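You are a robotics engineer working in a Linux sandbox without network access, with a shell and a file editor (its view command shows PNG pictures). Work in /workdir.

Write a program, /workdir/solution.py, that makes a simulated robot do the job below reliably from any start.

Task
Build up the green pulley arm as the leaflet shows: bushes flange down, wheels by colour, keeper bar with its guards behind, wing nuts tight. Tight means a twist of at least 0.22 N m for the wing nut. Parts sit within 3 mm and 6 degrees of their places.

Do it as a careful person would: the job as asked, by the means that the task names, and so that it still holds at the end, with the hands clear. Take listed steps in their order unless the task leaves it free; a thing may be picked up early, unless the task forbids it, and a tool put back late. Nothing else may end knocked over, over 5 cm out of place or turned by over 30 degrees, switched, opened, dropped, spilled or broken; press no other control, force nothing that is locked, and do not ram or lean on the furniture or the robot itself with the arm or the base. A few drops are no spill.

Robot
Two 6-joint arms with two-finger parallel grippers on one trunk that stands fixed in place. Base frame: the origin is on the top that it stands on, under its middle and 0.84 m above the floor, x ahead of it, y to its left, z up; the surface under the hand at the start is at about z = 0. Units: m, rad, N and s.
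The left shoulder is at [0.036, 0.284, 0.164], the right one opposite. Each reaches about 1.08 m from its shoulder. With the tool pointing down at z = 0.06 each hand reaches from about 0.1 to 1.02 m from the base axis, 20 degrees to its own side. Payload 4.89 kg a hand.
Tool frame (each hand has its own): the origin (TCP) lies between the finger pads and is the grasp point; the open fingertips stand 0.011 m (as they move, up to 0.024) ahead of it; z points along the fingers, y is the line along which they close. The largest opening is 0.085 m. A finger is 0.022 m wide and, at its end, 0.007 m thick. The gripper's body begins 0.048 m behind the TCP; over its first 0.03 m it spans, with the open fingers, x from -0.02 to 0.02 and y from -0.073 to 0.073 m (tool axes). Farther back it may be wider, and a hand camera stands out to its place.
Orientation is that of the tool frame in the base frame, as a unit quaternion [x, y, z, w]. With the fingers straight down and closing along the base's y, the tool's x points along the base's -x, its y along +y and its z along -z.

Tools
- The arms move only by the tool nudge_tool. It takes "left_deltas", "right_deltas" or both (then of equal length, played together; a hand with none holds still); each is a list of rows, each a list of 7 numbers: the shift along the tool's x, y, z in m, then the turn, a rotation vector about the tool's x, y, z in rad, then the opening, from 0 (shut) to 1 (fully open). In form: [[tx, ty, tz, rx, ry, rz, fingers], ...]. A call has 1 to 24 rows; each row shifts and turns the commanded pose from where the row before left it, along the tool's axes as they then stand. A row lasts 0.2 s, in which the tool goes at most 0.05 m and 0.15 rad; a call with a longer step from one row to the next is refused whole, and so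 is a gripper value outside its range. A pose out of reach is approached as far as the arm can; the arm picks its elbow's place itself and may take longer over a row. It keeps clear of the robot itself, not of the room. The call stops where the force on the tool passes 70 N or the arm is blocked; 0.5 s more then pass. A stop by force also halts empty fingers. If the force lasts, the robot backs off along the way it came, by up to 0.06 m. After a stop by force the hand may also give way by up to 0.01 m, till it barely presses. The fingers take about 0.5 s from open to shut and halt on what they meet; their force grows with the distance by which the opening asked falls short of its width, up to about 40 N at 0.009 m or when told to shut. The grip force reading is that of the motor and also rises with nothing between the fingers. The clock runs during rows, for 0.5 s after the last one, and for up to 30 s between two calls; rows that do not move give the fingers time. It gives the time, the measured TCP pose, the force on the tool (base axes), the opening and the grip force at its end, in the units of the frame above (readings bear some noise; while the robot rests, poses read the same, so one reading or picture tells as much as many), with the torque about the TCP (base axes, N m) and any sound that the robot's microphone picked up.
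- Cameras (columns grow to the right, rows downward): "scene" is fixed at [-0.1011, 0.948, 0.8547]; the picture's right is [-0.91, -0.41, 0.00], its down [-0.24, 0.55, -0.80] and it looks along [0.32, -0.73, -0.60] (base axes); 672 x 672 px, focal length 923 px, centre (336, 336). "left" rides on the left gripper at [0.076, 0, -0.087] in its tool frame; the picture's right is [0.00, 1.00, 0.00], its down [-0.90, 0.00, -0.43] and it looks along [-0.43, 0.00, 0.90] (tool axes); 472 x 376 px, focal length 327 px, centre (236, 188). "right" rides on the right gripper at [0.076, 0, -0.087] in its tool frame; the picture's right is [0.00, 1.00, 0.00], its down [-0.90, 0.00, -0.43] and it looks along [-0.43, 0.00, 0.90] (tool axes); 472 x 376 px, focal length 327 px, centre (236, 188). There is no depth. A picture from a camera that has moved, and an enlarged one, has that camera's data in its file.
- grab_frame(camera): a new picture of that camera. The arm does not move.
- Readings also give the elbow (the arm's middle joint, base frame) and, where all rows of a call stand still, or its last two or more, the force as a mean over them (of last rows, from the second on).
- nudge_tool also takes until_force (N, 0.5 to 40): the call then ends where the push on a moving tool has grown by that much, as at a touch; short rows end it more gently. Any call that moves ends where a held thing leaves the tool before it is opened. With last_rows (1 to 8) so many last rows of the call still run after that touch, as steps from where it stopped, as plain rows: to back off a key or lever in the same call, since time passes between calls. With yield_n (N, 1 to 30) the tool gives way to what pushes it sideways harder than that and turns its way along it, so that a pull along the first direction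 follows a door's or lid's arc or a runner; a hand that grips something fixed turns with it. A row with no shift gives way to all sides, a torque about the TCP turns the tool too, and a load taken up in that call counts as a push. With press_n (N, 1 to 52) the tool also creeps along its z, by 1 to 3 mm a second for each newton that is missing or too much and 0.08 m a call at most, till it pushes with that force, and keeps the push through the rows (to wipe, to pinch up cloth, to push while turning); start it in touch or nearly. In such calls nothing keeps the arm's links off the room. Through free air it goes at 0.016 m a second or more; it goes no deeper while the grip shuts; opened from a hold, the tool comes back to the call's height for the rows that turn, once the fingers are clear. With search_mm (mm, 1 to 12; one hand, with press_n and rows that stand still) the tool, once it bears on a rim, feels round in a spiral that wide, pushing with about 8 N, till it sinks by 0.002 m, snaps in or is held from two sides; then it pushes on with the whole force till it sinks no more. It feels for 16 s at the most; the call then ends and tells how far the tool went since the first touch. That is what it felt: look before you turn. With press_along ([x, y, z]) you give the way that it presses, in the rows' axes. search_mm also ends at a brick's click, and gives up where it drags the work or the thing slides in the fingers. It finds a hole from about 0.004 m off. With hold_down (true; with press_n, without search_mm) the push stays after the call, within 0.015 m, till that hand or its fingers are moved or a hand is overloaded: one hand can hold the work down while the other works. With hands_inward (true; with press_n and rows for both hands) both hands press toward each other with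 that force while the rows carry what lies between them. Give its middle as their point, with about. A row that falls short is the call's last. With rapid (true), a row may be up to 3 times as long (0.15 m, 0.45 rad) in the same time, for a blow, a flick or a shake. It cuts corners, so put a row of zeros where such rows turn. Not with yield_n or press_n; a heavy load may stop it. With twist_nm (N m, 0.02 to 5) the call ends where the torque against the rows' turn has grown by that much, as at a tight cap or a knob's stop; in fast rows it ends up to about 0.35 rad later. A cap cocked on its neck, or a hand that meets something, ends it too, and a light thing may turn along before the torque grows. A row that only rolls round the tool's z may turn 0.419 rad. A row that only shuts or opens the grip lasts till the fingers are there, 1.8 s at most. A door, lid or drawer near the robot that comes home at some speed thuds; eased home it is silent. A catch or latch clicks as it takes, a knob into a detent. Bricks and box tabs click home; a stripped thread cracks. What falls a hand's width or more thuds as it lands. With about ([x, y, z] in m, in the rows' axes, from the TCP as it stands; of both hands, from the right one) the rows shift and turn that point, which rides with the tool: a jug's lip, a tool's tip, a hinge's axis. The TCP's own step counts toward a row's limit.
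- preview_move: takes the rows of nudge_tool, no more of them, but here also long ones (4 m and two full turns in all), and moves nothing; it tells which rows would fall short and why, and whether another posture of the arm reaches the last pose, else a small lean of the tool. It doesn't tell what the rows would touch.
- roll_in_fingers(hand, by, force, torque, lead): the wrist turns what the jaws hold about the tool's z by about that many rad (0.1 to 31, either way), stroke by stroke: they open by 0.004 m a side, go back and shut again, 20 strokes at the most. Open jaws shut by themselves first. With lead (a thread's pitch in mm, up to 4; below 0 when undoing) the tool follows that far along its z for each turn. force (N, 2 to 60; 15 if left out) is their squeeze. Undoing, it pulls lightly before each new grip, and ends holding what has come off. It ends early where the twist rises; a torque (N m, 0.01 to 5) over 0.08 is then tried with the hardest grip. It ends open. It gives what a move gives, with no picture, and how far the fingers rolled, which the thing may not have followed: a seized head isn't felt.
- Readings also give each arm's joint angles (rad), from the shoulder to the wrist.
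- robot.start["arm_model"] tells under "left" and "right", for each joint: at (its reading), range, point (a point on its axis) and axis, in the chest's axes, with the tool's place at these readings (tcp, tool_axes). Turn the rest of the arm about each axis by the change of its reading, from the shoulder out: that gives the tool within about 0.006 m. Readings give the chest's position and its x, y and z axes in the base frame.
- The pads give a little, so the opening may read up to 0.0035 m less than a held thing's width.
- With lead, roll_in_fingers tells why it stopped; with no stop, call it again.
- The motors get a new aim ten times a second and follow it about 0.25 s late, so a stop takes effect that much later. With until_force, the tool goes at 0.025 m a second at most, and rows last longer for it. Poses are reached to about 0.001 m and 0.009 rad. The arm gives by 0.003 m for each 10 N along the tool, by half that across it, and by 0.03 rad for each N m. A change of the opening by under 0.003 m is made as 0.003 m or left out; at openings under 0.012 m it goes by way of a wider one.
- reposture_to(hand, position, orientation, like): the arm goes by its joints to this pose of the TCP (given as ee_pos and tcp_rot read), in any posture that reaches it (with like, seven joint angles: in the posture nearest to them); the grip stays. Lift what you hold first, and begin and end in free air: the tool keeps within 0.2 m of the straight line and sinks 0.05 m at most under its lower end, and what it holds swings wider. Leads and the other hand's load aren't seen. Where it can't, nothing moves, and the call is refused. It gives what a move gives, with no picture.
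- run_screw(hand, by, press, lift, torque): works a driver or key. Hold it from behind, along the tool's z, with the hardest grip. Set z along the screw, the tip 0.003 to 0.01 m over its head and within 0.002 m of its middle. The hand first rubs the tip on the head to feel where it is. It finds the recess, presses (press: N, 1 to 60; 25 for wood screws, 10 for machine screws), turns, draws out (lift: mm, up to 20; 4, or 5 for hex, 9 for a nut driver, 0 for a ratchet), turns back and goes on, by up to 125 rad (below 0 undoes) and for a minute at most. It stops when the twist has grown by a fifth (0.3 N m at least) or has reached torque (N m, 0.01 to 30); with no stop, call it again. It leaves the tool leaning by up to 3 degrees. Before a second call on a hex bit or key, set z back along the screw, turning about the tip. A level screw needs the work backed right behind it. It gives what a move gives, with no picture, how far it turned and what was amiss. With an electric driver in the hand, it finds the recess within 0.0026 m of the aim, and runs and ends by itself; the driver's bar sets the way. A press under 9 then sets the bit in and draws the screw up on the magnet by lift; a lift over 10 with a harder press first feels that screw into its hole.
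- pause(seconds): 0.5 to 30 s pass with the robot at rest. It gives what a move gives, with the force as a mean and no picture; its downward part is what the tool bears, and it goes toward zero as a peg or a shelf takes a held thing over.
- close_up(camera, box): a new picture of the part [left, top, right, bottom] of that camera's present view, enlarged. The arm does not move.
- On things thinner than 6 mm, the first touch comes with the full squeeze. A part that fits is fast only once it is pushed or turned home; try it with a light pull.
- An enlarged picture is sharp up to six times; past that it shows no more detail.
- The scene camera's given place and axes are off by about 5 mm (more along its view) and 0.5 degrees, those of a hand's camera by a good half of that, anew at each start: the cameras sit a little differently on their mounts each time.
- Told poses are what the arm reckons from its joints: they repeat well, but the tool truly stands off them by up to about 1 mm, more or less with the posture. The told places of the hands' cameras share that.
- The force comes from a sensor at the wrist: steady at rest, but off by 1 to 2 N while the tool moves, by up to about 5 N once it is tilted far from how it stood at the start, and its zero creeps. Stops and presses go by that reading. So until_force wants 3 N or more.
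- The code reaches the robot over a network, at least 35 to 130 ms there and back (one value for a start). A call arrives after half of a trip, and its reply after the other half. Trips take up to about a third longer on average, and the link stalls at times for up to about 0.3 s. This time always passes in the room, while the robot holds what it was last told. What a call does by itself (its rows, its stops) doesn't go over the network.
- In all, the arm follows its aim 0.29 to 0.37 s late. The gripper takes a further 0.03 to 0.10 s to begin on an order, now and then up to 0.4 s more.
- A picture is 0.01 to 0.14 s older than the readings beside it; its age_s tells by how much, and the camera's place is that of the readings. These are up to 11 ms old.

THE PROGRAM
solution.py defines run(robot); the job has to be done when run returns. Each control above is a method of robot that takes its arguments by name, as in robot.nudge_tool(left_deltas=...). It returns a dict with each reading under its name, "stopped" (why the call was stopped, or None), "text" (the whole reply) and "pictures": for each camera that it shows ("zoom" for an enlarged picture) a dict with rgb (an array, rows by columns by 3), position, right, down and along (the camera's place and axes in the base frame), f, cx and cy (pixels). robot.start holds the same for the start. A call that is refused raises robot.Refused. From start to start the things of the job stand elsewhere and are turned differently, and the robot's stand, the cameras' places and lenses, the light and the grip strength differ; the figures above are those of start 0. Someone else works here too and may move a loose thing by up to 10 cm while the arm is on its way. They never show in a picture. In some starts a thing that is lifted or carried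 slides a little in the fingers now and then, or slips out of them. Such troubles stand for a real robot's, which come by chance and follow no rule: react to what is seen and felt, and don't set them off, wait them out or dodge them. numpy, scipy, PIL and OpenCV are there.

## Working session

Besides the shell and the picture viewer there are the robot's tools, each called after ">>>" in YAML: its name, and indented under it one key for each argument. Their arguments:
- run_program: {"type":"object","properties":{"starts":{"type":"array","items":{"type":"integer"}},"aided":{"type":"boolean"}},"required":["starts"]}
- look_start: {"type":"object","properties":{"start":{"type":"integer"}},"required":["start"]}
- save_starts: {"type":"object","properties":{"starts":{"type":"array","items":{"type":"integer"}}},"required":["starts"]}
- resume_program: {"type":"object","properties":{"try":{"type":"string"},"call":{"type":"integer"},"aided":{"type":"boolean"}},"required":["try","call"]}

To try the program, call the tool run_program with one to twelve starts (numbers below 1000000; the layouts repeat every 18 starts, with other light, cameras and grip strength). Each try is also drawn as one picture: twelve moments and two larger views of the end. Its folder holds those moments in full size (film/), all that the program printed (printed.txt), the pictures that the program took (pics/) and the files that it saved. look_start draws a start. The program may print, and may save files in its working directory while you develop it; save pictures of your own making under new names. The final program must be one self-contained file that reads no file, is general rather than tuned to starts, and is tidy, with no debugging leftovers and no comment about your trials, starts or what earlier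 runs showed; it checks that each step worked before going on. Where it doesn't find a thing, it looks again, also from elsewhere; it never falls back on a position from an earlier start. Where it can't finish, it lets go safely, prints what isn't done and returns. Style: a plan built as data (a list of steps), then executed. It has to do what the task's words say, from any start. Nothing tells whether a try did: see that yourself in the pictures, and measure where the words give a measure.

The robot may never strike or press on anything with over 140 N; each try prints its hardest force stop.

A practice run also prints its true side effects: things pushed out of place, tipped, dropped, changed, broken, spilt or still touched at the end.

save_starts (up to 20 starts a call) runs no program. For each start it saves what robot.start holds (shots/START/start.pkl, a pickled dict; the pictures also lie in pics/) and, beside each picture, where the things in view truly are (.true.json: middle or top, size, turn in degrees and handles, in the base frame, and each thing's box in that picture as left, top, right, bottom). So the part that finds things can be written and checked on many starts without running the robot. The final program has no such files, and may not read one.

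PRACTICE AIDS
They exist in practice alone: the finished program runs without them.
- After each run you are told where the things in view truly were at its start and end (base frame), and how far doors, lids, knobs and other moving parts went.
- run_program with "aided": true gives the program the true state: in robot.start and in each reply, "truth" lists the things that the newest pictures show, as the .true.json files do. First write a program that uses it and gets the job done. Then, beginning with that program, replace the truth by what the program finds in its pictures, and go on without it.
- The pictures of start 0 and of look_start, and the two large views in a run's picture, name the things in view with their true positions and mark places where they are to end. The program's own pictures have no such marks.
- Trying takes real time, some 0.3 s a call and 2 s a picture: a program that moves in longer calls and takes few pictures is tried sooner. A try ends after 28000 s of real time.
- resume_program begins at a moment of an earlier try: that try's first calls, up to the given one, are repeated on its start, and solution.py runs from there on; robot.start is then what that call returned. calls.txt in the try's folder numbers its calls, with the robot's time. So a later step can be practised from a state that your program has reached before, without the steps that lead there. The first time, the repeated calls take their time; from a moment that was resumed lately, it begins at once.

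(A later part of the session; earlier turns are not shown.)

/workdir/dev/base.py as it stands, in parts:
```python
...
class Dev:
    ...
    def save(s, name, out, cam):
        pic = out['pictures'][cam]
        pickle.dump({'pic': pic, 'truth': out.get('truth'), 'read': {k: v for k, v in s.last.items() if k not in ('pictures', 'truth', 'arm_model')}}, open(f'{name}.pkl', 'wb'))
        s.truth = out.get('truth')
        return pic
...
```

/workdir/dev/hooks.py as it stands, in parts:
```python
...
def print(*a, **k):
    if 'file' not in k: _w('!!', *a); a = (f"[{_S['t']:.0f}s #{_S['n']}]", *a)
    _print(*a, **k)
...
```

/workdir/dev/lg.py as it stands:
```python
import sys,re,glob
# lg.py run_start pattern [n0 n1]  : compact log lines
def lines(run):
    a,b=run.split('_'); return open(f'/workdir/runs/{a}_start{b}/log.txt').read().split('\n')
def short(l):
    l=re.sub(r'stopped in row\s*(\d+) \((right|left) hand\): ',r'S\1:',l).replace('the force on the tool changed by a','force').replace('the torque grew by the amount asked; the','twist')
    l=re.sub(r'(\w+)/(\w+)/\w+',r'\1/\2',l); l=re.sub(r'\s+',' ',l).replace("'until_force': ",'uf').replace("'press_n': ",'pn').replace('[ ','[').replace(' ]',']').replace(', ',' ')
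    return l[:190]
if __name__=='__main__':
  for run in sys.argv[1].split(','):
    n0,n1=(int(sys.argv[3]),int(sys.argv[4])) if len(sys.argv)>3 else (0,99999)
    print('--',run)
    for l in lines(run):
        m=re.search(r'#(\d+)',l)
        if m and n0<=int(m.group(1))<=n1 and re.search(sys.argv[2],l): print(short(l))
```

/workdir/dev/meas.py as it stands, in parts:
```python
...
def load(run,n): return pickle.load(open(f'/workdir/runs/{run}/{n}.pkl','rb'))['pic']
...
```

```bash
cd /workdir && python3 dev/lg.py 020_4 'STEP|!!' && python3 dev/lg.py 020_4 '.' 585 690 | cut -c1-170
```

```text
-- 020_4
 0.0 #0 == STEP lift the hands clear
 7.2 #3 == STEP find the pulley arm
 10.7 #5 == STEP read the wheels' order from the leaflet
 13.9 #9 == STEP calibrate the camera
 40.4 #29 == STEP measure the pulley arm
 43.5 #31 == STEP fit the bush on stud 1
 83.4 #62 == STEP fit the bush on stud 2
 117.4 #87 == STEP fit the bush on stud 3
 164.8 #124 == STEP fit the bush on stud 4
 199.5 #149 == STEP fit the wheel on stud 1
 205.4 #154 !! fit the wheel on stud 1: the wheel is no longer where it was
 206.8 #155 == STEP fit the wheel on stud 1
 266.2 #201 == STEP fit the wheel on stud 2
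 325.0 #244 == STEP fit the wheel on stud 3
 379.8 #284 == STEP fit the wheel on stud 4
 434.7 #325 == STEP fit the keeper bar
 473.9 #352 == STEP screw the wing nut tight on stud 1
 615.7 #428 == STEP screw the wing nut tight on stud 2
 743.9 #500 == STEP screw the wing nut tight on stud 3
 922.9 #593 == STEP screw the wing nut tight on stud 4
1000.9 #633 !! screw the wing nut tight on stud 4: the pulley arm was not found
1007.3 #634 == STEP screw the wing nut tight on stud 4
1033.0 #653 !! screw the wing nut tight on stud 4: the right hand did not get through: S11:the force on the tool passed its limit at 143 N (the readings are from after the stop); the command
1033.0 #653 == STEP screw the wing nut tight on stud 4
1056.7 #671 !! screw the wing nut tight on stud 4: the right hand did not get through: S11:the force on the tool passed its limit at 154 N (the readings are from after the stop); the command
1056.7 #671 == STEP screw the wing nut tight on stud 4
1080.9 #689 !! screw the wing nut tight on stud 4: the right hand did not get through: S11:the force on the tool passed its limit at 78 N (the readings are from after the stop); the commande
1080.9 #689 == STEP screw the wing nut tight on stud 4
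1181.8 #775 !! screw the wing nut tight on stud 4: no loose wing nut was found
1181.8 #775 == STEP screw the wing nut tight on stud 4
1293.1 #857 !! screw the wing nut tight on stud 4: no loose wing nut was found
1306.4 #858 !! Not done: screw the wing nut tight on stud 4; take the hand away
-- 020_4
 913.8 #585 wind_tight/screw_down p [230. -18.2 81.2] ln [0.1 0.2] yw 48.2 j 0.02 F [0.2 0.1 -0.2] Tz 0.21 w 15.6 
 915.0 #586 wind_tight/screw_down p [230. -18.2 81.2] ln [0.1 0.1] yw 43.5 j 0.10 F [-0.4 0.4 0.5] Tz 0.25 w 16.1 
 916.2 #587 wind_tight/screw_down p [230. -18.2 81.2] ln [0.1 0.] yw 39.4 j 0.17 F [-0.8 -0.2 1.5] Tz 0.29 w 16.1 
 917.4 #588 wind_tight/screw_down p [229.9 -18.2 81.2] ln [0.1 0.] yw 34.8 j 0.25 F [0.0 0.2 0.1] Tz 0.41 w 16.1 
 918.6 #589 wind_tight/screw_down p [229.9 -18.2 81.2] ln [0.1 0.] yw 30.4 j 0.33 F [-0.8 -0.4 1.2] Tz 0.47 w 16.1 
 919.8 #590 set_jaws/screw_down p [229.8 -18.2 81.1] ln [0.1 0.] yw 29.3 j 0.35 F [-1.0 0.1 0.4] Tz 0.0 w 49.9 
 920.8 #591 move/rise p [230.1 -18. 125.6] ln [0.1 0.] yw 29.3 j 0.35 F [-1.0 0.5 -0.2] Tz 0.0 w 49.9 
 922.9 #592 move/travel p [270.8 -17.7 124.6] ln [0.1 0.2] yw 0.3 j 0.78 F [-0.7 -0.1 -0.2] Tz -0.01 w 49.9 
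 922.9 #593 FIT seen_on_stud/fit_nut NUT 0.68 [230.3 -18.6 54.9] tilt 0.6 hd 56.8
 922.9 #593 == STEP screw the wing nut tight on stud 4
 925.4 #594 move/travel p [472.8 -34.7 125.2] ln [-0.1 0.] yw -0.2 j 0.52 F [-0.7 0.2 0.4] Tz 0.0 w 34.0 
 925.4 #595 FIT recognise/find_part NUT 0.72 [432.5 -31.3 3.9] tilt 0.0 hd -0.3
 925.4 #595 YAW 0
 927.1 #596 move/travel p [432.8 -31.3 125.1] ln [-0.1 -0.2] yw -0.2 j 0.56 F [-0.9 0.3 0.3] Tz 0.0 w 34.0 
 928.7 #597 move/take p [431.7 -31.6 75.] ln [-0.1 -0.1] yw -0.2 j 0.56 F [0.0 0.9 0.7] Tz 0.0 w 34.0 
 928.7 #598 FIT take/fetch NUT 0.74 [432.2 -31.5 3.7] tilt 0.0 hd -0.1
 930.0 #599 move/take p [431.9 -30.8 58.5] ln [0.1 0.5] yw -0.2 j 0.56 F [-0.7 0.7 0.2] Tz 0.0 w 34.0 
 932.2 #600 feel/take {uf5} p [432.8 -32.1 30.4] ln [0.1 0.5] yw -0.2 j 0.56 F [-0.4 0.5 0.3] Tz 0.01 w 34.0 
 933.4 #601 set_jaws/take p [432.7 -31.9 30.7] ln [0.1 0.5] yw -0.2 j 0.56 F [-0.7 0.5 0.5] Tz 0.0 w 16.8 
 934.6 #602 move/take p [432.6 -31.8 50.3] ln [0.1 0.5] yw -0.2 j 0.56 F [-0.6 -0.2 0.3] Tz -0.01 w 16.8 
 935.8 #603 move/rise p [432.3 -31.9 125.] ln [0.1 0.5] yw -0.2 j 0.56 F [-0.9 0.5 0.3] Tz -0.01 w 16.8 
 937.8 #604 move/travel p [269.8 -96.5 124.] ln [-0.1 -0.1] yw -0.2 j 0.65 F [0.0 0.7 -0.3] Tz 0.0 w 16.8 
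 937.8 #605 FIT measure_stud/hold_over STUD_END 0.80 [229.4 -98.5 62.] tilt 0.0 hd 0.0
 937.8 #606 FIT measure_held/g NUT 0.81 [269. -97.2 97.4] tilt 0.7 hd -0.2
 937.8 #606 HELD [0.9 -0.7 26.6] [-0.8 0.1]
 943.9 #607 move/hold_over p [234.6 -98.7 124.6] ln [-0.2 0.2] yw 170.0 j -2.27 F [-1.1 -0.2 0.3] Tz 0.0 w 16.8 
 945.5 #608 move/hold_over p [229.1 -98.9 124.6] ln [-0.4 0.5] yw -161.9 j -2.75 F [-0.5 0.5 0.2] Tz 0.0 w 16.8 
 946.7 #609 move/align p [228.8 -99.4 96.8] ln [-0.3 1.] yw -161.2 j -2.77 F [0.0 0.0 -0.1] Tz 0.01 w 16.8 
 947.9 #610 move/align p [229.1 -98.7 93.8] ln [-0.3 0.4] yw -161.8 j -2.75 F [-0.5 1.0 0.8] Tz 0.01 w 16.8 
 949.1 #611 move/align p [229.4 -99.6 92.1] ln [-0.2 1.] yw -161.9 j -2.76 F [-0.6 0.2 0.1] Tz 0.01 w 16.8 
 950.3 #612 move/align p [229.2 -99.5 91.3] ln [-0.8 0.7] yw -161.9 j -2.75 F [-1.1 0.8 -0.1] Tz 0.0 w 16.8 
 951.5 #613 move/align p [228.9 -98.7 91.7] ln [-0.4 0.5] yw -161.4 j -2.76 F [-1.0 0.7 0.0] Tz 0.0 w 16.8 
 953.5 #614 feel/start_thread {uf4} p [228.6 -98.5 87.1] ln [-0.4 0.5] yw -161.4 j -2.76 F [-0.1 1.6 -2.9] Tz -0.01 w 16.8 S7:forces much as 
 959.1 #615 start_thread/fit_nut {pn5} p [229.6 -98.4 86.6] ln [0.1 -0.5] yw 5.8 j 0.61 F [-2.7 -3.9 3.3] Tz 0.04 w 16.8 
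 960.8 #616 start_thread/fit_nut {pn5} p [229.6 -98.6 86.5] ln [-0.2 -0.4] yw -26.1 j 1.17 F [-3.3 -3.5 3.0] Tz 0.03 w 16.8 
 963.4 #617 feel/start_thread {uf8} p [230.1 -98. 90.] ln [-0.5 -0.5] yw -26.1 j 1.17 F [-1.6 -2.3 -6.8] Tz 0.0 w 16.8 
 964.4 #618 move/rise p [229.6 -98. 127.2] ln [-0.4 -0.3] yw -26.2 j 1.17 F [-0.1 2.5 -8.8] Tz 0.0 w 17.3 
 966.4 #619 move/travel p [270. -98.6 125.6] ln [0.6 -0.3] yw -0.1 j 0.63 F [-0.2 0.4 -7.9] Tz 0.0 w 17.7 
 966.4 #620 FIT measure_stud/hold_over STUD_END 0.12 [231. -95.8 62.] tilt 0.0 hd 0.0
 968.4 #621 move/travel p [287.4 -15.9 317.5] ln [0.1 7.3] yw 0.2 j 0.71 F [-0.8 0.5 0.4] Tz 0.01 w 0.0 S5:the held thing left the tool; the commanded heard: thud
 970.4 #622 move/travel p [299.9 39.6 450.] ln [-0. 12.7] yw 0.1 j 0.74 F [-0.2 0.0 0.1] Tz 0.0 w 0.0 
 970.4 #623 FIT recognise_strip/find_arm ARM 0.22 [513.2 -399.3 -0.1] tilt 0.0 hd 107.6
 970.4 #623 FIT find_arm/hold_over ARM 0.47 [283.5 23.9 2.7] tilt 0.0 hd -75.2
 977.1 #624 move/travel p [330. -119.7 289.8] ln [-0. 12.7] yw 0.1 j 0.43 F [0.2 0.1 0.4] Tz 0.01 w 0.0 
 977.1 #625 FIT recognise_strip/find_arm ARM 0.18 [472.3 -274.6 0.8] tilt 0.0 hd 102.5
 977.1 #625 FIT find_arm/hold_over ARM 0.49 [282.9 24.1 0.8] tilt 0.0 hd -74.2
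 984.1 #626 move/travel p [330.9 179.8 289.5] ln [0. 12.4] yw -0.3 j 0.87 F [-0.7 -0.2 0.6] Tz -0.01 w 0.0 
 984.1 #627 FIT recognise_strip/find_arm ARM 0.09 [567.8 428.8 -0.] tilt 0.0 hd 13.6
 984.1 #627 FIT find_arm/hold_over ARM 0.45 [282.6 22.9 4.1] tilt 0.0 hd -75.5
 990.6 #628 move/travel p [251. -119.8 290.1] ln [0. 12.7] yw 0.0 j 0.52 F [0.0 0.7 0.5] Tz 0.01 w 0.0 
 990.6 #629 FIT find_arm/hold_over ARM 0.44 [285.1 25.9 1.7] tilt 0.0 hd -73.7
 995.9 #630 move/travel p [249.3 179.3 290.] ln [-0.1 12.4] yw 0.1 j 0.97 F [-0.6 -0.5 0.1] Tz -0.01 w 0.0 
 995.9 #631 FIT find_arm/hold_over ARM 0.42 [283. 22.9 3.1] tilt 0.0 hd -75.5
1000.9 #632 move/travel p [360.1 19.8 450.2] ln [-0.1 12.4] yw 0.1 j 0.64 F [-1.0 0.1 0.3] Tz 0.0 w 0.0 
1000.9 #633 FIT recognise_strip/find_arm ARM 0.25 [516. -393.2 -0.2] tilt 0.0 hd 98.2
1000.9 #633 FIT recognise_strip/find_arm ARM 0.17 [487.8 420.3 -1.2] tilt 0.0 hd -178.8
1000.9 #633 FIT find_arm/hold_over ARM 0.47 [282.3 24.1 2.4] tilt 0.0 hd -75.4
1000.9 #633 !! screw the wing nut tight on stud 4: the pulley arm was not found
1007.3 #634 set_jaws/let_go/<module> p [360. 19.8 450.2] ln [-0.1 12.4] yw 0.1 j 0.64 F [-1.1 -0.1 0.3] Tz -0.01 w 16.1 
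1007.3 #634 == STEP screw the wing nut tight on stud 4
1010.1 #635 move/travel p [268. -97.6 125.] ln [0.1 0.3] yw -0.2 j 0.64 F [0.0 0.3 0.9] Tz 0.02 w 16.1 
1010.1 #636 FIT seen_on_stud/resume NUT 0.03 [230.1 -97.4 62.7] tilt 0.6 hd 90.5
1013.2 #637 move/travel p [359. 20.5 450.3] ln [0.1 12.5] yw 0.1 j 0.64 F [-0.8 0.0 0.4] Tz 0.0 w 85.1 
1013.2 #639 FIT recognise/survey NUT 0.30 [313. -107.2 2.8] tilt 0.0 hd 169.2
1013.2 #639 FIT recognise/survey NUT 0.30 [286.7 -98.9 11.5] tilt 89.8 hd 81.3
1013.2 #640 FIT recognise/survey NUT 0.42 [242.2 154.1 3.1] tilt 0.0 hd 110.1
1013.2 #640 FIT recognise/survey NUT 0.33 [227.6 139.3 11.5] tilt 91.2 hd 118.5
1013.2 #641 FIT recognise/survey NUT 0.20 [377.9 361.1 3.4] tilt 0.0 hd 103.5
1013.2 #641 FIT recognise/survey NUT 0.22 [394.1 359.5 11.4] tilt 92.2 hd -99.3
1013.2 #642 FIT recognise/survey NUT 0.31 [264.7 66.9 4.1] tilt 0.0 hd 79.8
1013.2 #642 FIT recognise/survey NUT 0.35 [285.9 53.9 11.1] tilt 90.1 hd -81.6
1013.2 #643 FIT recognise/survey NUT 0.21 [376.7 396.8 3.3] tilt 0.0 hd 119.6
1013.2 #643 FIT recognise/survey NUT 0.22 [393.1 383.1 11.5] tilt 95.6 hd -87.6
1013.2 #644 FIT recognise/survey NUT 0.39 [299.2 -4.7 3.1] tilt 0.0 hd 105.0
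1013.2 #644 FIT recognise/survey NUT 0.36 [288.2 7.8 11.2] tilt 89.8 hd 100.1
1013.2 #645 FIT recognise/survey NUT 0.30 [317.9 -35.4 2.8] tilt 0.0 hd 91.1
1013.2 #645 FIT recognise/survey NUT 0.39 [314.3 -28.5 11.5] tilt 91.5 hd 67.9
1013.2 #646 FIT recognise/survey NUT 0.18 [514.7 165. 2.9] tilt 0.0 hd 62.0
1013.2 #646 FIT recognise/survey NUT 0.36 [513.5 182.6 11.] tilt 96.2 hd 22.7
1013.2 #647 FIT recognise/survey NUT 0.38 [290.8 -20.5 3.9] tilt 0.0 hd 62.2
1013.2 #647 FIT recognise/survey NUT 0.42 [270.8 -16.7 11.1] tilt 91.5 hd 78.5
1013.2 #648 FIT recognise/survey NUT 0.32 [309.7 -291.9 3.3] tilt 0.0 hd 89.2
1013.2 #648 FIT recognise/survey NUT 0.43 [307.7 -288.1 11.1] tilt 88.4 hd 87.4
1013.2 #649 FIT recognise/survey NUT 0.21 [456.6 409.9 2.8] tilt 0.0 hd 117.3
1013.2 #649 FIT recognise/survey NUT 0.31 [451.2 399.1 11.2] tilt 90.9 hd 139.8
1013.2 #650 FIT recognise/survey NUT 0.30 [558.3 -69.1 3.] tilt 0.0 hd 128.8
1013.2 #650 FIT recognise/survey NUT 0.35 [552.2 -87.1 11.7] tilt 92.7 hd 157.6
1013.2 #651 FIT recognise/survey NUT 0.26 [551.3 84.9 3.2] tilt 0.0 hd 116.4
1013.2 #651 FIT recognise/survey NUT 0.57 [534.2 73.8 11.7] tilt 89.4 hd -168.8
1031.8 #652 move/travel p [562.2 79.8 139.6] ln [-0.5 1.1] yw 0.2 j 0.59 F [-0.9 -0.3 0.5] Tz 0.0 w 34.5 S11:the force on the tool passed its limit at 1
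1033.0 #653 move/travel p [517.1 66.8 208.9] ln [-0. 3.4] yw 0.2 j 0.60 F [-0.2 -0.2 -0.1] Tz -0.01 w 34.5 
1033.0 #653 !! screw the wing nut tight on stud 4: the right hand did not get through: S11:the force on the tool passed its limit at 143 N (the readings are from after th
1033.0 #653 == STEP screw the wing nut tight on stud 4
1035.6 #654 move/travel p [268.9 -98.4 126.8] ln [-0.2 0.3] yw 0.2 j 0.63 F [-0.4 0.5 0.4] Tz -0.01 w 34.5 
1035.6 #655 FIT seen_on_stud/resume NUT 0.04 [229.9 -99.7 63.4] tilt 0.4 hd 89.8
1038.6 #656 move/travel p [359.8 19.1 450.3] ln [0. 12.3] yw -0.1 j 0.64 F [0.0 0.0 0.1] Tz -0.01 w 85.1 
1038.6 #658 FIT recognise/survey NUT 0.42 [242.2 154.2 3.1] tilt 0.0 hd 110.0
1038.6 #658 FIT recognise/survey NUT 0.42 [225.9 163.6 11.2] tilt 90.9 hd 111.7
1038.6 #659 FIT recognise/survey NUT 0.30 [313.1 -107.1 3.] tilt 0.0 hd 170.4
1038.6 #659 FIT recognise/survey NUT 0.31 [286.5 -99.2 11.4] tilt 89.9 hd 81.9
1038.6 #660 FIT recognise/survey NUT 0.33 [265.5 66.3 3.1] tilt 0.0 hd 72.6
1038.6 #660 FIT recognise/survey NUT 0.36 [284.3 56.9 10.9] tilt 89.1 hd -75.5
1038.6 #661 FIT recognise/survey NUT 0.20 [378.4 361. 3.2] tilt 0.0 hd 103.1
1038.6 #661 FIT recognise/survey NUT 0.22 [394.3 359. 11.4] tilt 92.2 hd -98.7
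1038.6 #662 FIT recognise/survey NUT 0.22 [378.9 395.9 3.] tilt 0.0 hd 113.1
1038.6 #662 FIT recognise/survey NUT 0.23 [393.1 383.1 11.5] tilt 96.0 hd -87.6
1038.6 #663 FIT recognise/survey NUT 0.24 [317.4 -32.4 3.1] tilt 0.0 hd 83.8
1038.6 #663 FIT recognise/survey NUT 0.40 [314. -28.4 11.7] tilt 92.5 hd 67.4
1038.6 #664 FIT recognise/survey NUT 0.21 [294.6 -7.1 3.5] tilt 0.0 hd 101.7
1038.6 #664 FIT recognise/survey NUT 0.37 [287.5 10.5 11.4] tilt 90.3 hd 98.2
1038.6 #665 FIT recognise/survey NUT 0.26 [309.7 -292. 2.9] tilt 0.0 hd 89.0
1038.6 #665 FIT recognise/survey NUT 0.38 [306.5 -290.5 11.] tilt 91.1 hd 95.1
1038.6 #666 FIT recognise/survey NUT 0.20 [511.8 176.5 3.] tilt 0.0 hd 81.6
1038.6 #666 FIT recognise/survey NUT 0.38 [514.9 183. 11.1] tilt 95.6 hd 22.6
1038.6 #667 FIT recognise/survey NUT 0.43 [288.1 -20.1 2.9] tilt 0.0 hd 73.1
1038.6 #667 FIT recognise/survey NUT 0.44 [270.7 -16.7 11.1] tilt 91.4 hd 78.4
1038.6 #668 FIT recognise/survey NUT 0.31 [455. 407. 3.1] tilt 0.0 hd 109.0
1038.6 #668 FIT recognise/survey NUT 0.37 [451.5 399.2 11.1] tilt 92.4 hd 139.8
1038.6 #669 FIT recognise/survey NUT 0.32 [554.9 78.1 3.1] tilt 0.0 hd 8.9
1038.6 #669 FIT recognise/survey NUT 0.58 [535.4 73.9 11.5] tilt 90.3 hd -168.9
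1055.5 #670 move/travel p [563. 79.7 139.5] ln [-0.2 1.] yw -0.0 j 0.59 F [-0.2 0.7 0.2] Tz 0.01 w 34.0 S11:the force on the tool passed its limit at 1
1056.7 #671 move/travel p [517.4 66.5 209.1] ln [-0.2 3.4] yw -0.0 j 0.60 F [-0.5 0.2 0.4] Tz -0.01 w 34.0 
1056.7 #671 !! screw the wing nut tight on stud 4: the right hand did not get through: S11:the force on the tool passed its limit at 154 N (the readings are from after th
1056.7 #671 == STEP screw the wing nut tight on stud 4
1059.2 #672 move/travel p [269.5 -98.4 125.7] ln [-0.1 0.3] yw -0.0 j 0.64 F [-0.9 1.1 0.4] Tz -0.01 w 34.0 
1059.2 #673 FIT seen_on_stud/resume NUT 0.03 [230.1 -100.1 63.9] tilt 0.0 hd 90.3
1062.3 #674 move/travel p [359.1 20.2 450.4] ln [0.1 12.4] yw 0.1 j 0.64 F [-0.7 0.0 0.9] Tz -0.01 w 84.9 
1062.3 #676 FIT recognise/survey NUT 0.43 [242.3 153.7 3.5] tilt 0.0 hd 110.0
1062.3 #676 FIT recognise/survey NUT 0.37 [221.3 143.2 11.6] tilt 92.5 hd 108.7
1062.3 #677 FIT recognise/survey NUT 0.32 [312.8 -107.5 2.6] tilt 0.0 hd 169.1
1062.3 #677 FIT recognise/survey NUT 0.30 [286.6 -99.3 11.4] tilt 89.9 hd 81.5
1062.3 #678 FIT recognise/survey NUT 0.35 [265.6 65.9 3.1] tilt 0.0 hd 72.6
1062.3 #678 FIT recognise/survey NUT 0.41 [277.6 85.8 11.3] tilt 89.3 hd -74.4
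1062.3 #679 FIT recognise/survey NUT 0.20 [377.9 360.7 3.2] tilt 0.0 hd 103.6
1062.3 #679 FIT recognise/survey NUT 0.23 [378. 340.2 11.7] tilt 88.7 hd 143.3
1062.3 #680 FIT recognise/survey NUT 0.22 [378.8 395.3 3.1] tilt 0.0 hd 113.1
1062.3 #680 FIT recognise/survey NUT 0.23 [361.8 400.5 11.4] tilt 93.8 hd 72.4
1062.3 #681 FIT recognise/survey NUT 0.38 [299.1 -4.9 3.2] tilt 0.0 hd 104.8
1062.3 #681 FIT recognise/survey NUT 0.36 [298.8 6.2 11.5] tilt 90.0 hd -80.6
1062.3 #682 FIT recognise/survey NUT 0.25 [317.5 -33.7 3.1] tilt 0.0 hd 90.8
1062.3 #682 FIT recognise/survey NUT 0.37 [314.8 -26.5 11.3] tilt 86.7 hd 59.2
1062.3 #683 FIT recognise/survey NUT 0.18 [516.9 164.8 2.9] tilt 0.0 hd 61.6
1062.3 #683 FIT recognise/survey NUT 0.39 [515.8 182.6 10.9] tilt 96.7 hd 22.4
1062.3 #684 FIT recognise/survey NUT 0.29 [455.1 408.8 3.] tilt 0.0 hd 120.9
1062.3 #684 FIT recognise/survey NUT 0.50 [444.9 409.9 11.9] tilt 75.4 hd 95.5
1062.3 #685 FIT recognise/survey NUT 0.40 [288.3 -19.8 3.2] tilt 0.0 hd 73.3
1062.3 #685 FIT recognise/survey NUT 0.38 [271.6 -13.8 11.7] tilt 90.1 hd 68.2
1062.3 #686 FIT recognise/survey NUT 0.26 [310.1 -292. 2.9] tilt 0.0 hd 90.5
1062.3 #686 FIT recognise/survey NUT 0.40 [307.8 -288.5 11.] tilt 88.8 hd 88.2
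1062.3 #687 FIT recognise/survey NUT 0.32 [556.2 77.8 3.2] tilt 0.0 hd 8.8
1062.3 #687 FIT recognise/survey NUT 0.56 [536.4 74. 11.3] tilt 89.5 hd -169.4
1079.7 #688 move/travel p [566.6 80.1 137.2] ln [-0.5 0.9] yw 0.1 j 0.59 F [-1.2 0.4 1.0] Tz 0.0 w 33.6 S11:the force on the tool passed its limit at 7
1080.9 #689 move/travel p [519.6 66.7 207.2] ln [-0.3 3.2] yw 0.1 j 0.60 F [-0.9 0.2 0.6] Tz -0.01 w 33.6 
1080.9 #689 !! screw the wing nut tight on stud 4: the right hand did not get through: S11:the force on the tool passed its limit at 78 N (the readings are from after the
1080.9 #689 == STEP screw the wing nut tight on stud 4
1083.5 #690 move/travel p [269.6 -98.8 125.8] ln [-0.1 0.3] yw 0.1 j 0.63 F [0.3 0.0 0.4] Tz 0.01 w 33.6 
```

View /workdir/runs/020_start4/film.png

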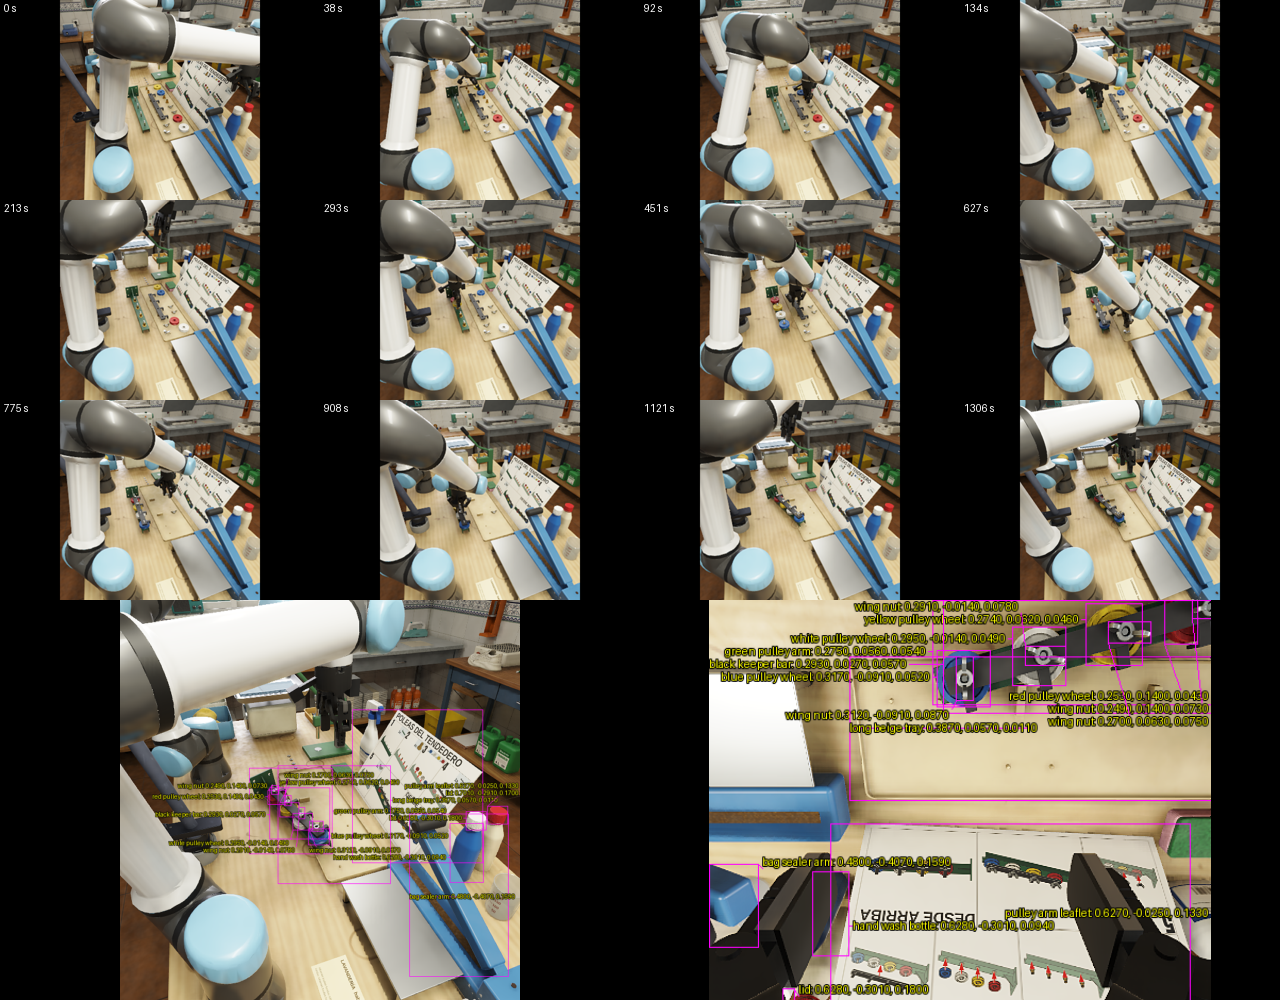

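```bash
cd /workdir && python3 - <<'E'
import json,glob
for s in range(18):
    got={}
    for f in glob.glob(f'shots/{s}/**/*.true.json',recursive=True):
        d=json.load(open(f))
        items=d if isinstance(d,list) else d.get('things',d)
        for t in items:
            if isinstance(t,dict): got[t.get('name')]=t
    out=[]
    for k,t in got.items():
        if k and any(w in k for w in ('leaflet','tray','pulley arm')): out.append(f"{k[:18]} {t.get('middle')} {t.get('turn', t.get('turned'))} {t.get('size')}")
    print(s,' | '.join(out))
E
python3 dev/lg.py 020_0,020_1,020_4,020_8,020_11,020_14 'feel/start_thread .uf8' | cut -c1-150
```

```text
0 green pulley arm None None [0.365, 0.084, 0.085]
1 green pulley arm None None [0.365, 0.084, 0.085]
2 green pulley arm None None [0.365, 0.084, 0.085]
3 green pulley arm None None [0.365, 0.084, 0.085]
4 green pulley arm None None [0.365, 0.084, 0.085]
5 green pulley arm None None [0.365, 0.084, 0.085]
6 green pulley arm None None [0.365, 0.084, 0.085]
7 green pulley arm None None [0.365, 0.084, 0.085]
8 green pulley arm None None [0.365, 0.084, 0.085]
9 green pulley arm None None [0.365, 0.084, 0.085]
10 green pulley arm None None [0.365, 0.084, 0.085]
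11 green pulley arm None None [0.365, 0.084, 0.085]
12 green pulley arm None None [0.365, 0.084, 0.085]
13 green pulley arm None None [0.365, 0.084, 0.085]
14 green pulley arm None None [0.365, 0.084, 0.085]
15 green pulley arm None None [0.365, 0.084, 0.085]
16 green pulley arm None None [0.365, 0.084, 0.085]
17 green pulley arm None None [0.365, 0.084, 0.085]
-- 020_0
-- 020_1
-- 020_4
-- 020_8
-- 020_11
-- 020_14
```

```bash
cd /workdir && python3 dev/lg.py 020_1 'stand_up|STEP screw' | cut -c1-150;  python3 dev/lg.py 020_4,020_8,020_14 'stand_up' | cut -c1-150
```

```text
-- 020_1
 428.3 #331 == STEP screw the wing nut tight on stud 1
 563.7 #405 == STEP screw the wing nut tight on stud 2
 572.8 #408 move/travel p [337.8 -128.8 125.] ln [-5. -5.9] yw -122.1 j 2.68 F [0.1 0.0 -0.1] Tz 0.01 w 44.8 
 574.1 #409 move/align p [336. -127.2 59.] ln [-4.6 -6.1] yw -122.1 j 2.68 F [-0.2 0.1 0.2] Tz 0.02 w 44.8 
 575.3 #410 move/align p [335.8 -127.5 55.7] ln [-5.4 -6.1] yw -121.9 j 2.69 F [-0.3 0.1 0.1] Tz 0.03 w 44.8 
 576.4 #411 move/align p [335.8 -127.6 53.6] ln [-4.6 -6.1] yw -122.1 j 2.68 F [-0.3 0.3 0.1] Tz 0.01 w 44.8 
 580.9 #412 feel/stand_up {uf4} p [335. -127.6 29.1] ln [-4.6 -6.1] yw -122.1 j 2.68 F [-0.4 0.1 0.4] Tz 0.04 w 45.1 S19:forces much as
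 581.8 #413 move/stand_up p [335.2 -127.7 30.2] ln [-4.6 -6.1] yw -122.1 j 2.68 F [-0.4 0.4 0.1] Tz 0.02 w 45.1 
 583.5 #414 set_jaws/stand_up p [335.2 -127.7 30.3] ln [-4.6 -6.1] yw -122.2 j 2.69 F [-0.3 0.2 0.1] Tz 0.02 w 38.8 
 584.6 #415 move/stand_up p [335.4 -127.8 50.3] ln [-4.6 -6.1] yw -122.2 j 2.69 F [-0.1 -0.2 -0.7] Tz 0.01 w 38.8 
 591.3 #417 move/travel p [414.9 42.4 125.] ln [-0.8 -1.2] yw 47.2 j -0.13 F [-0.2 -0.1 0.0] Tz 0.02 w 38.8 
 593.2 #418 move/travel p [434.2 85. 125.1] ln [0.1 0.2] yw 89.9 j -0.85 F [-0.3 -0.3 -0.5] Tz 0.01 w 38.8 
 595.8 #419 move/stand_up p [433.3 101.4 100.5] ln [-60.1 -0.3] yw 90.0 j -0.35 F [2.2 0.4 -1.2] Tz -0.15 w 38.8 
 597.1 #420 move/stand_up p [433.4 101.4 60.1] ln [-60.1 -0.3] yw 89.9 j -0.35 F [2.2 0.5 -1.1] Tz -0.15 w 38.8 
 603.1 #421 feel/stand_up {uf4} p [433.7 101.3 33.3] ln [-60.1 -0.3] yw 90.0 j -0.35 F [2.2 0.5 -0.3] Tz -0.12 w 38.8 S24:forces much as
 604.2 #422 set_jaws/stand_up p [433.7 101.3 33.3] ln [-60.1 -0.3] yw 90.0 j -0.35 F [2.0 0.6 -1.1] Tz -0.11 w 49.3 
 605.7 #423 move/stand_up p [433.2 101.1 73.8] ln [-60.1 -0.3] yw 89.9 j -0.35 F [2.2 0.5 -1.4] Tz -0.15 w 49.7 
 606.9 #424 move/rise p [433.5 100.9 125.] ln [-59.9 -0.3] yw 89.9 j -0.35 F [2.1 0.5 -1.4] Tz -0.14 w 49.7 
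 741.9 #501 == STEP screw the wing nut tight on stud 3
 875.7 #570 == STEP screw the wing nut tight on stud 4
-- 020_4
 753.4 #503 move/travel p [338.2 -162.2 125.1] ln [-6.4 -2.5] yw -143.3 j 2.97 F [0.0 0.5 0.0] Tz 0.01 w 44.9 
 754.8 #504 move/align p [337.1 -161.4 56.1] ln [-6.1 -2.5] yw -143.3 j 2.97 F [-1.6 0.9 0.5] Tz 0.03 w 44.9 
 756.0 #505 move/align p [337.4 -161. 53.3] ln [-6.1 -2.5] yw -143.3 j 2.97 F [-0.7 0.3 0.1] Tz 0.03 w 44.9 
 757.2 #506 move/align p [338.4 -161.3 51.3] ln [-6.1 -2.5] yw -143.3 j 2.97 F [-0.7 1.2 -0.3] Tz 0.02 w 44.9 
 758.4 #507 move/align p [337.2 -160.7 51.4] ln [-6.5 -2.4] yw -143.3 j 2.97 F [-0.7 0.2 -0.2] Tz 0.04 w 44.9 
 759.6 #508 move/align p [337.1 -160.9 51.4] ln [-6.1 -2.5] yw -143.3 j 2.97 F [-1.3 0.8 0.5] Tz 0.04 w 44.9 
 763.6 #509 feel/stand_up {uf4} p [336.7 -160.4 28.5] ln [-6.1 -2.5] yw -143.3 j 2.97 F [-0.1 0.9 0.8] Tz 0.03 w 44.9 S17:forces much as
 764.6 #510 move/stand_up p [336.8 -160. 29.7] ln [-6.1 -2.5] yw -143.3 j 2.97 F [-0.3 0.5 0.2] Tz 0.03 w 44.9 
 766.5 #511 set_jaws/stand_up p [336.6 -160.1 30.7] ln [-6.3 -2.8] yw -143.5 j 2.98 F [-1.2 -0.4 3.5] Tz 0.03 w 38.9 
 767.7 #512 move/stand_up p [336.2 -160.4 49.2] ln [-6.1 -2.6] yw -143.5 j 2.97 F [-1.1 0.6 -0.4] Tz 0.01 w 38.9 
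 774.6 #514 move/travel p [406.4 17.4 125.] ln [-1.6 -0.6] yw 26.3 j 0.21 F [0.0 -0.2 -0.8] Tz 0.01 w 38.9 
 777.2 #515 move/travel p [432.3 84.4 124.] ln [0.1 0.1] yw 90.0 j -0.85 F [-0.8 0.3 -0.2] Tz 0.01 w 38.9 
 779.8 #516 move/stand_up p [433.4 101. 100.5] ln [-60.2 -0.2] yw 90.3 j -0.35 F [-0.2 1.6 -2.0] Tz 0.1 w 38.9 
 781.2 #517 move/stand_up p [433.8 101.7 60.3] ln [-60.1 -0.1] yw 90.2 j -0.35 F [-0.1 2.2 -1.6] Tz 0.08 w 38.9 
 786.8 #518 feel/stand_up {uf4} p [433.9 100.8 33.6] ln [-60.3 -0.1] yw 90.3 j -0.35 F [-0.8 1.6 2.2] Tz 0.18 w 38.9 
 788.0 #519 feel/stand_up {uf4} p [433.9 100.8 33.6] ln [-60.2 -0.1] yw 90.2 j -0.35 F [-0.8 2.0 -0.5] Tz 0.18 w 38.9 S3:forces much as 
 789.2 #520 set_jaws/stand_up p [433.9 100.8 33.6] ln [-60.2 -0.1] yw 90.2 j -0.35 F [-1.4 2.0 -1.5] Tz 0.26 w 49.2 
 790.8 #521 move/stand_up p [434.1 100.9 73.3] ln [-60.1 -0.1] yw 90.2 j -0.36 F [-0.4 1.7 -1.0] Tz 0.12 w 49.2 
 792.0 #522 move/rise p [433.9 100.9 125.5] ln [-60.1 -0.1] yw 90.2 j -0.36 F [-0.9 2.1 -0.9] Tz 0.17 w 49.2 
-- 020_8
 806.6 #551 move/travel p [305.9 -228. 124.7] ln [-8.1 4.9] yw -35.4 j 0.94 F [0.0 -0.1 0.5] Tz -0.01 w 45.2 
 807.9 #552 move/align p [306.4 -226.4 58.5] ln [-7.8 5.2] yw -36.0 j 0.95 F [0.1 0.3 0.6] Tz 0.0 w 45.2 
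 809.0 #553 move/align p [306.8 -225.5 55.4] ln [-8.3 5.3] yw -35.5 j 0.94 F [-0.5 0.1 0.5] Tz 0.02 w 44.8 
 810.1 #554 move/align p [306.4 -226.4 54.5] ln [-7.7 5.2] yw -36.0 j 0.95 F [-0.6 -0.1 0.6] Tz 0.02 w 44.8 
 811.2 #555 move/align p [307.4 -226.1 53.3] ln [-8.4 5.3] yw -35.5 j 0.94 F [-0.8 0.1 0.7] Tz 0.02 w 45.2 
 812.3 #556 move/align p [306.5 -225.5 53.4] ln [-7.9 5.] yw -35.5 j 0.94 F [-0.7 0.3 0.1] Tz 0.01 w 45.2 
 816.6 #557 feel/stand_up {uf4} p [306.7 -225.9 30.] ln [-7.8 5.] yw -35.5 j 0.94 F [-0.3 0.3 1.7] Tz 0.02 w 45.2 S19:forces much as
 817.5 #558 move/stand_up p [306.1 -226.6 31.] ln [-7.9 5.] yw -35.5 j 0.94 F [-0.3 0.1 0.9] Tz 0.0 w 45.2 
 819.2 #559 set_jaws/stand_up p [306. -226.5 31.3] ln [-7.9 5.] yw -35.5 j 0.94 F [-0.8 -0.1 1.1] Tz 0.0 w 39.2 
 820.3 #560 move/stand_up p [305.8 -226.6 51.1] ln [-7.9 5.] yw -35.5 j 0.94 F [-0.5 0.2 -0.4] Tz 0.0 w 39.2 
 825.7 #562 move/travel p [383.6 35.6 125.2] ln [-0. -0.2] yw 89.7 j -0.85 F [0.2 -0.2 -0.2] Tz -0.01 w 39.2 
 828.2 #563 move/stand_up p [382.5 51.9 100.7] ln [-60. 0.] yw 90.1 j -0.35 F [-1.6 0.9 -0.9] Tz 0.19 w 39.2 
 829.5 #564 move/stand_up p [382.8 52.2 59.8] ln [-59.9 0.1] yw 90.2 j -0.35 F [-1.4 1.3 -0.7] Tz 0.17 w 39.2 
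 835.3 #565 feel/stand_up {uf4} p [382.3 51.9 33.7] ln [-59.9 0.1] yw 90.2 j -0.35 F [-1.6 1.3 -0.3] Tz 0.2 w 39.2 S24:forces much as
 836.4 #566 set_jaws/stand_up p [382.3 51.9 33.7] ln [-59.9 0.1] yw 90.2 j -0.35 F [-1.3 1.2 -0.8] Tz 0.16 w 49.1 
 837.9 #567 move/stand_up p [382.2 51.8 73.8] ln [-59.9 0.1] yw 90.2 j -0.35 F [-1.8 0.9 -1.8] Tz 0.2 w 49.1 
 839.0 #568 move/rise p [382.7 51.8 125.] ln [-59.8 -0.] yw 90.2 j -0.35 F [-2.3 0.5 -1.9] Tz 0.27 w 49.1 
-- 020_14
 820.3 #559 move/travel p [371.6 -130.3 124.4] ln [-3.8 9.1] yw 109.4 j -1.48 F [0.3 -0.6 -0.8] Tz -0.03 w 45.2 
 821.6 #560 move/align p [373.4 -129.7 60.5] ln [-3. 9.4] yw 108.8 j -1.48 F [0.3 -1.4 -0.2] Tz -0.03 w 45.2 
 822.7 #561 move/align p [374.9 -128.9 57.3] ln [-3.8 9.1] yw 109.2 j -1.48 F [-0.2 -0.5 -0.7] Tz -0.01 w 44.9 
 823.8 #562 move/align p [373.5 -129.1 55.] ln [-3.2 9.3] yw 108.8 j -1.48 F [-0.3 -0.9 -0.5] Tz -0.02 w 45.2 
 824.8 #563 move/align p [374.3 -129.7 55.2] ln [-3.4 8.9] yw 109.3 j -1.49 F [0.4 -0.9 -1.1] Tz -0.02 w 45.2 
 825.9 #564 move/align p [373.4 -129.2 55.1] ln [-3.7 9.5] yw 109.2 j -1.49 F [0.2 -0.4 -0.9] Tz 0.0 w 45.2 
 830.6 #565 feel/stand_up {uf4} p [375.4 -128.6 30.3] ln [-3.6 9.3] yw 109.2 j -1.49 F [-0.1 -0.8 -0.3] Tz -0.01 w 45.2 S21:forces much as
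 831.5 #566 move/stand_up p [375. -128.6 31.1] ln [-3.6 9.3] yw 109.2 j -1.49 F [-0.6 -0.7 -1.2] Tz 0.0 w 45.2 
 833.2 #567 set_jaws/stand_up p [375.1 -128.6 31.3] ln [-3.6 9.3] yw 109.0 j -1.48 F [-0.5 -0.5 -1.5] Tz -0.02 w 39.3 
 834.2 #568 move/stand_up p [375. -128.8 51.2] ln [-3.6 9.3] yw 109.0 j -1.48 F [0.4 -0.8 -2.2] Tz -0.04 w 39.3 
 837.4 #570 move/travel p [425.5 128.4 124.3] ln [-0.2 -0.] yw 90.2 j -0.79 F [-0.2 -0.8 -1.2] Tz 0.0 w 39.3 
 839.8 #571 move/stand_up p [424.8 145.5 100.7] ln [-60.1 -0.] yw 89.9 j -0.33 F [-1.3 -1.1 -1.3] Tz 0.12 w 39.3 
 841.1 #572 move/stand_up p [424.4 145.3 60.3] ln [-60. 0.2] yw 89.7 j -0.33 F [-0.6 -1.8 -0.3] Tz 0.05 w 39.3 
 846.6 #573 feel/stand_up {uf4} p [424.6 145.2 33.2] ln [-60. 0.] yw 89.8 j -0.33 F [-0.7 -1.0 2.0] Tz 0.07 w 39.3 
 847.7 #574 feel/stand_up {uf4} p [424.7 145.2 33.2] ln [-60. 0.2] yw 89.7 j -0.33 F [-0.7 -1.7 0.9] Tz 0.08 w 39.3 S3:forces much as 
 848.8 #575 set_jaws/stand_up p [424.6 145.2 33.1] ln [-60. 0.2] yw 89.7 j -0.33 F [-1.2 -1.2 0.2] Tz 0.09 w 49.6 
 850.3 #576 move/stand_up p [424.5 145. 73.5] ln [-60. 0.2] yw 89.7 j -0.33 F [-0.7 -1.7 -1.2] Tz 0.03 w 49.6 
 851.3 #577 move/rise p [424.4 145.1 125.1] ln [-59.9 0.1] yw 89.7 j -0.33 F [-1.1 -1.2 -0.8] Tz 0.1 w 49.6 
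```

```bash
cd /workdir && python3 - <<'E'
import json,glob
f=glob.glob('shots/1/**/*.true.json',recursive=True); print(f)
d=json.load(open(f[0])); print(str(d)[:600])
for s in range(18):
    got={}
    for f in glob.glob(f'shots/{s}/**/*.true.json',recursive=True):
        d=json.load(open(f))
        items=d if isinstance(d,list) else d.get('things',d)
        for t in items:
            got[t.get('name')]=t
    print(s,[k for k in got if 'leaf' in k or 'tray' in k])
E
grep -h "feel/start_thread.*: 8}" runs/020_*/log.txt | sed 's/  */ /g' | cut -c1-220 | awk '{$3="";$4="";$5="";$6=""; print}'
ls runs/020_start1 runs/020_start1/film; ls runs/020_start1/pics | head -5; ls runs/020_start1/pics | wc -l
```

```text
['shots/1/pics/000_scene.true.json', 'shots/1/pics/000_right.true.json', 'shots/1/pics/000_left.true.json']
{'time_s': 0.0, 'things': [{'name': 'green pulley arm', 'centre': [0.232, 0.055, 0.043], 'size': [0.365, 0.084, 0.085], 'yaw': -90.0, 'tilt': 0, 'foot_top_z': [0.0, 0.085], 'box': [235, 367, 472, 588]}, {'name': 'brass bush', 'centre': [0.348, 0.29, 0.015], 'size': [0.022, 0.021, 0.022], 'yaw': -90.0, 'tilt': 0, 'foot_top_z': [0.004, 0.026], 'box': [168, 515, 185, 532]}, {'name': 'red pulley wheel', 'centre': [0.43, -0.091, 0.012], 'size': [0.056, 0.056, 0.016], 'yaw': -90.0, 'tilt': 0, 'foot_top_z': [0.004, 0.02], 'box': [327, 284, 365, 322]}, {'name': 'brass bush', 'centre': [0.348, 0.24, 0.
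0 []
1 []
2 []
3 []
4 []
5 []
6 []
7 []
8 []
9 []
10 []
11 []
12 []
13 []
14 []
15 []
16 []
17 []
490.1 #367     [231.3 93.4 86.1] ln [ 0.1 -1.3] yw -9.8 j 1.18 F [0.3, 0.4, -0.6] Tz 0.03 w 16.7 stopped in row 9 (right hand): the force on the tool changed by as much as
632.3 #440     [230.4 14.2 86. ] ln [-0.9 -0.3] yw -15.3 j 1.18 F [0.1, -0.7, -0.7] Tz 0.03 w 16.7 stopped in row 7 (right hand): the force on the tool changed by as much as
765.1 #512     [229.4 -65.1 86.1] ln [-1.1 -1.1] yw -22.8 j 1.19 F [0.3, -0.3, -1.1] Tz -0.02 w 16.7 stopped in row 7 (right hand): the force on the tool changed by as much as
902.8 #585     [ 228.8 -144.9 86.8] ln [-1.1 -0.6] yw -33.4 j 1.19 F [-0.5, 0.0, -1.6] Tz 0.02 w 16.7 stopped in row 8 (right hand): the force on the tool changed by as much as
475.7 #361     [233.1 142.5 86.4] ln [ 0.3 -1.4] yw -7.3 j 1.18 F [-0.8, 0.0, -0.7] Tz 0.01 w 16.8 stopped in row 8 (right hand): the force on the tool changed by as much as
647.2 #446     [232. 62.5 86. ] ln [-0.2 -0.6] yw -11.9 j 1.18 F [-0.6, -0.5, -0.3] Tz 0.03 w 16.8 stopped in row 7 (right hand): the force on the tool changed by as much as
781.2 #525     [232. -17.5 85.9] ln [-0. -1.] yw -17.8 j 1.18 F [-0.8, -0.2, -0.8] Tz -0.03 w 16.8 stopped in row 7 (right hand): the force on the tool changed by as much as
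913.9 #593     [230.6 -98.2 85.8] ln [-0.3 -0.3] yw -26.6 j 1.18 F [-0.4, -0.8, -7.2] Tz 0.02 w 15.7 stopped in row 9 (right hand): the force on the tool changed by as much as
440.3 #357     [230.6 43.3 85.5] ln [-0.4 -1.3] yw -12.7 j 1.18 F [-0.6, -1.9, -1.3] Tz 0.01 w 16.8 stopped in row 9 (right hand): the force on the tool changed by as much as
566.6 #430     [230.8 -38.7 85.6] ln [ 0.5 -1.6] yw -19.9 j 1.18 F [-0.6, -0.8, -1.6] Tz -0.03 w 15.6 stopped in row 8 (right hand): the force on the tool changed by as much as
684.3 #499     [ 228.6 -118.2 84.7] ln [-0.9 -0.8] yw -29.4 j 1.20 F [-2.4, 0.3, -1.8] Tz -0.01 w 16.1 stopped in row 7 (right hand): the force on the tool changed by as much a
809.1 #569     [ 227.7 -199.7 86.6] ln [-0.8 -0.4] yw -42.7 j 1.18 F [-0.4, -1.1, -5.7] Tz 0.02 w 16.8 stopped in row 9 (right hand): the force on the tool changed by as much a
454.2 #358     [231.6 193.4 85.3] ln [ 0.1 -0.9] yw -4.8 j 1.18 F [-1.6, -0.6, -1.2] Tz -0.02 w 16.8 stopped in row 9 (right hand): the force on the tool changed by as much as
580.9 #432     [229.4 114.2 86.8] ln [-0.3 -1.1] yw -8.7 j 1.18 F [-0.4, -1.3, -1.5] Tz 0.01 w 15.6 stopped in row 9 (right hand): the force on the tool changed by as much as
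716.3 #508     [230.5 33.6 86.3] ln [-0.3 -0.8] yw -13.6 j 1.18 F [-0.9, -1.8, -1.4] Tz 0.02 w 16.8 stopped in row 8 (right hand): the force on the tool changed by as much as
893.1 #601     [230.3 -46.7 84.9] ln [ 0.1 -0.2] yw -20.9 j 1.18 F [0.2, -2.4, -2.8] Tz -0.01 w 15.6 stopped in row 9 (right hand): the force on the tool changed by as much as
526.5 #385     [231. 142.7 86.1] ln [-0.2 -1.3] yw -7.5 j 1.18 F [-0.3, -1.9, -1.6] Tz 0.0 w 16.1 stopped in row 8 (right hand): the force on the tool changed by as much as
656.5 #452     [230.8 61.8 87.2] ln [ 0.1 -1. ] yw -11.7 j 1.18 F [-0.7, -0.1, -1.2] Tz 0.02 w 16.8 stopped in row 8 (right hand): the force on the tool changed by as much as
831.8 #544     [230.7 -18.4 85.5] ln [-0.5 -1.1] yw -17.5 j 1.18 F [-0.7, -0.3, -0.6] Tz 0.01 w 16.8 stopped in row 7 (right hand): the force on the tool changed by as much as
963.4 #617     [230.1 -98. 90. ] ln [-0.5 -0.5] yw -26.1 j 1.17 F [-1.6, -2.3, -6.8] Tz 0.0 w 16.8
463.5 #362     [181.3 93.6 86.5] ln [-1. -1.2] yw -5.5 j 1.19 F [0.4, -0.6, -1.0] Tz 0.0 w 16.7 stopped in row 8 (right hand): the force on the tool changed by as much as
595.4 #435     [179.5 12.7 87.3] ln [ 0. -0.9] yw -9.9 j 1.18 F [-1.3, 0.8, 0.2] Tz -0.01 w 15.7 stopped in row 8 (right hand): the force on the tool changed by as much as
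718.0 #503     [178.1 -68.9 87.1] ln [-0.4 -1.6] yw -17.4 j 1.20 F [-0.7, -1.4, 0.1] Tz 0.01 w 16.7 stopped in row 6 (right hand): the force on the tool changed by as much as
878.6 #592     [ 177.3 -149.4 85.6] ln [-0.3 -1.2] yw -27.9 j 1.19 F [-1.0, -0.4, -1.1] Tz -0.01 w 16.7 stopped in row 7 (right hand): the force on the tool changed by as much
runs/020_start1:
calls.txt
film
film.png
fits.pkl
log.txt
pics
printed.txt
solution.py

runs/020_start1/film:
00_0s.png
01_39s.png
02_74s.png
03_113s.png
04_159s.png
05_227s.png
06_348s.png
07_483s.png
08_631s.png
09_739s.png
10_866s.png
11_1004s.png
000_left.json
000_left.png
000_right.json
000_right.png
000_scene.json
220
```

```bash
cd /workdir && python3 - <<'E'
from PIL import Image
import glob
ims=[]
for s in (1,4):
    fs=sorted(glob.glob(f'runs/020_start{s}/film/*.png'))
    print(Image.open(fs[0]).size)
    row=[Image.open(fs[i]).convert('RGB') for i in (0,1,2,7,11)]
    ims.append(row)
W,H=ims[0][0].size
box=(int(W*.45),int(H*.25),W,int(H*.8))
w,h=box[2]-box[0],box[3]-box[1]
k=300/w
sheet=Image.new('RGB',(300*5,int(h*k)*2))
for r,row in enumerate(ims):
    for c,im in enumerate(row): sheet.paste(im.crop(box).resize((300,int(h*k))),(c*300,r*int(h*k)))
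sheet.save('view/a.png')
E
```

```text
(640, 400)
(640, 400)
```

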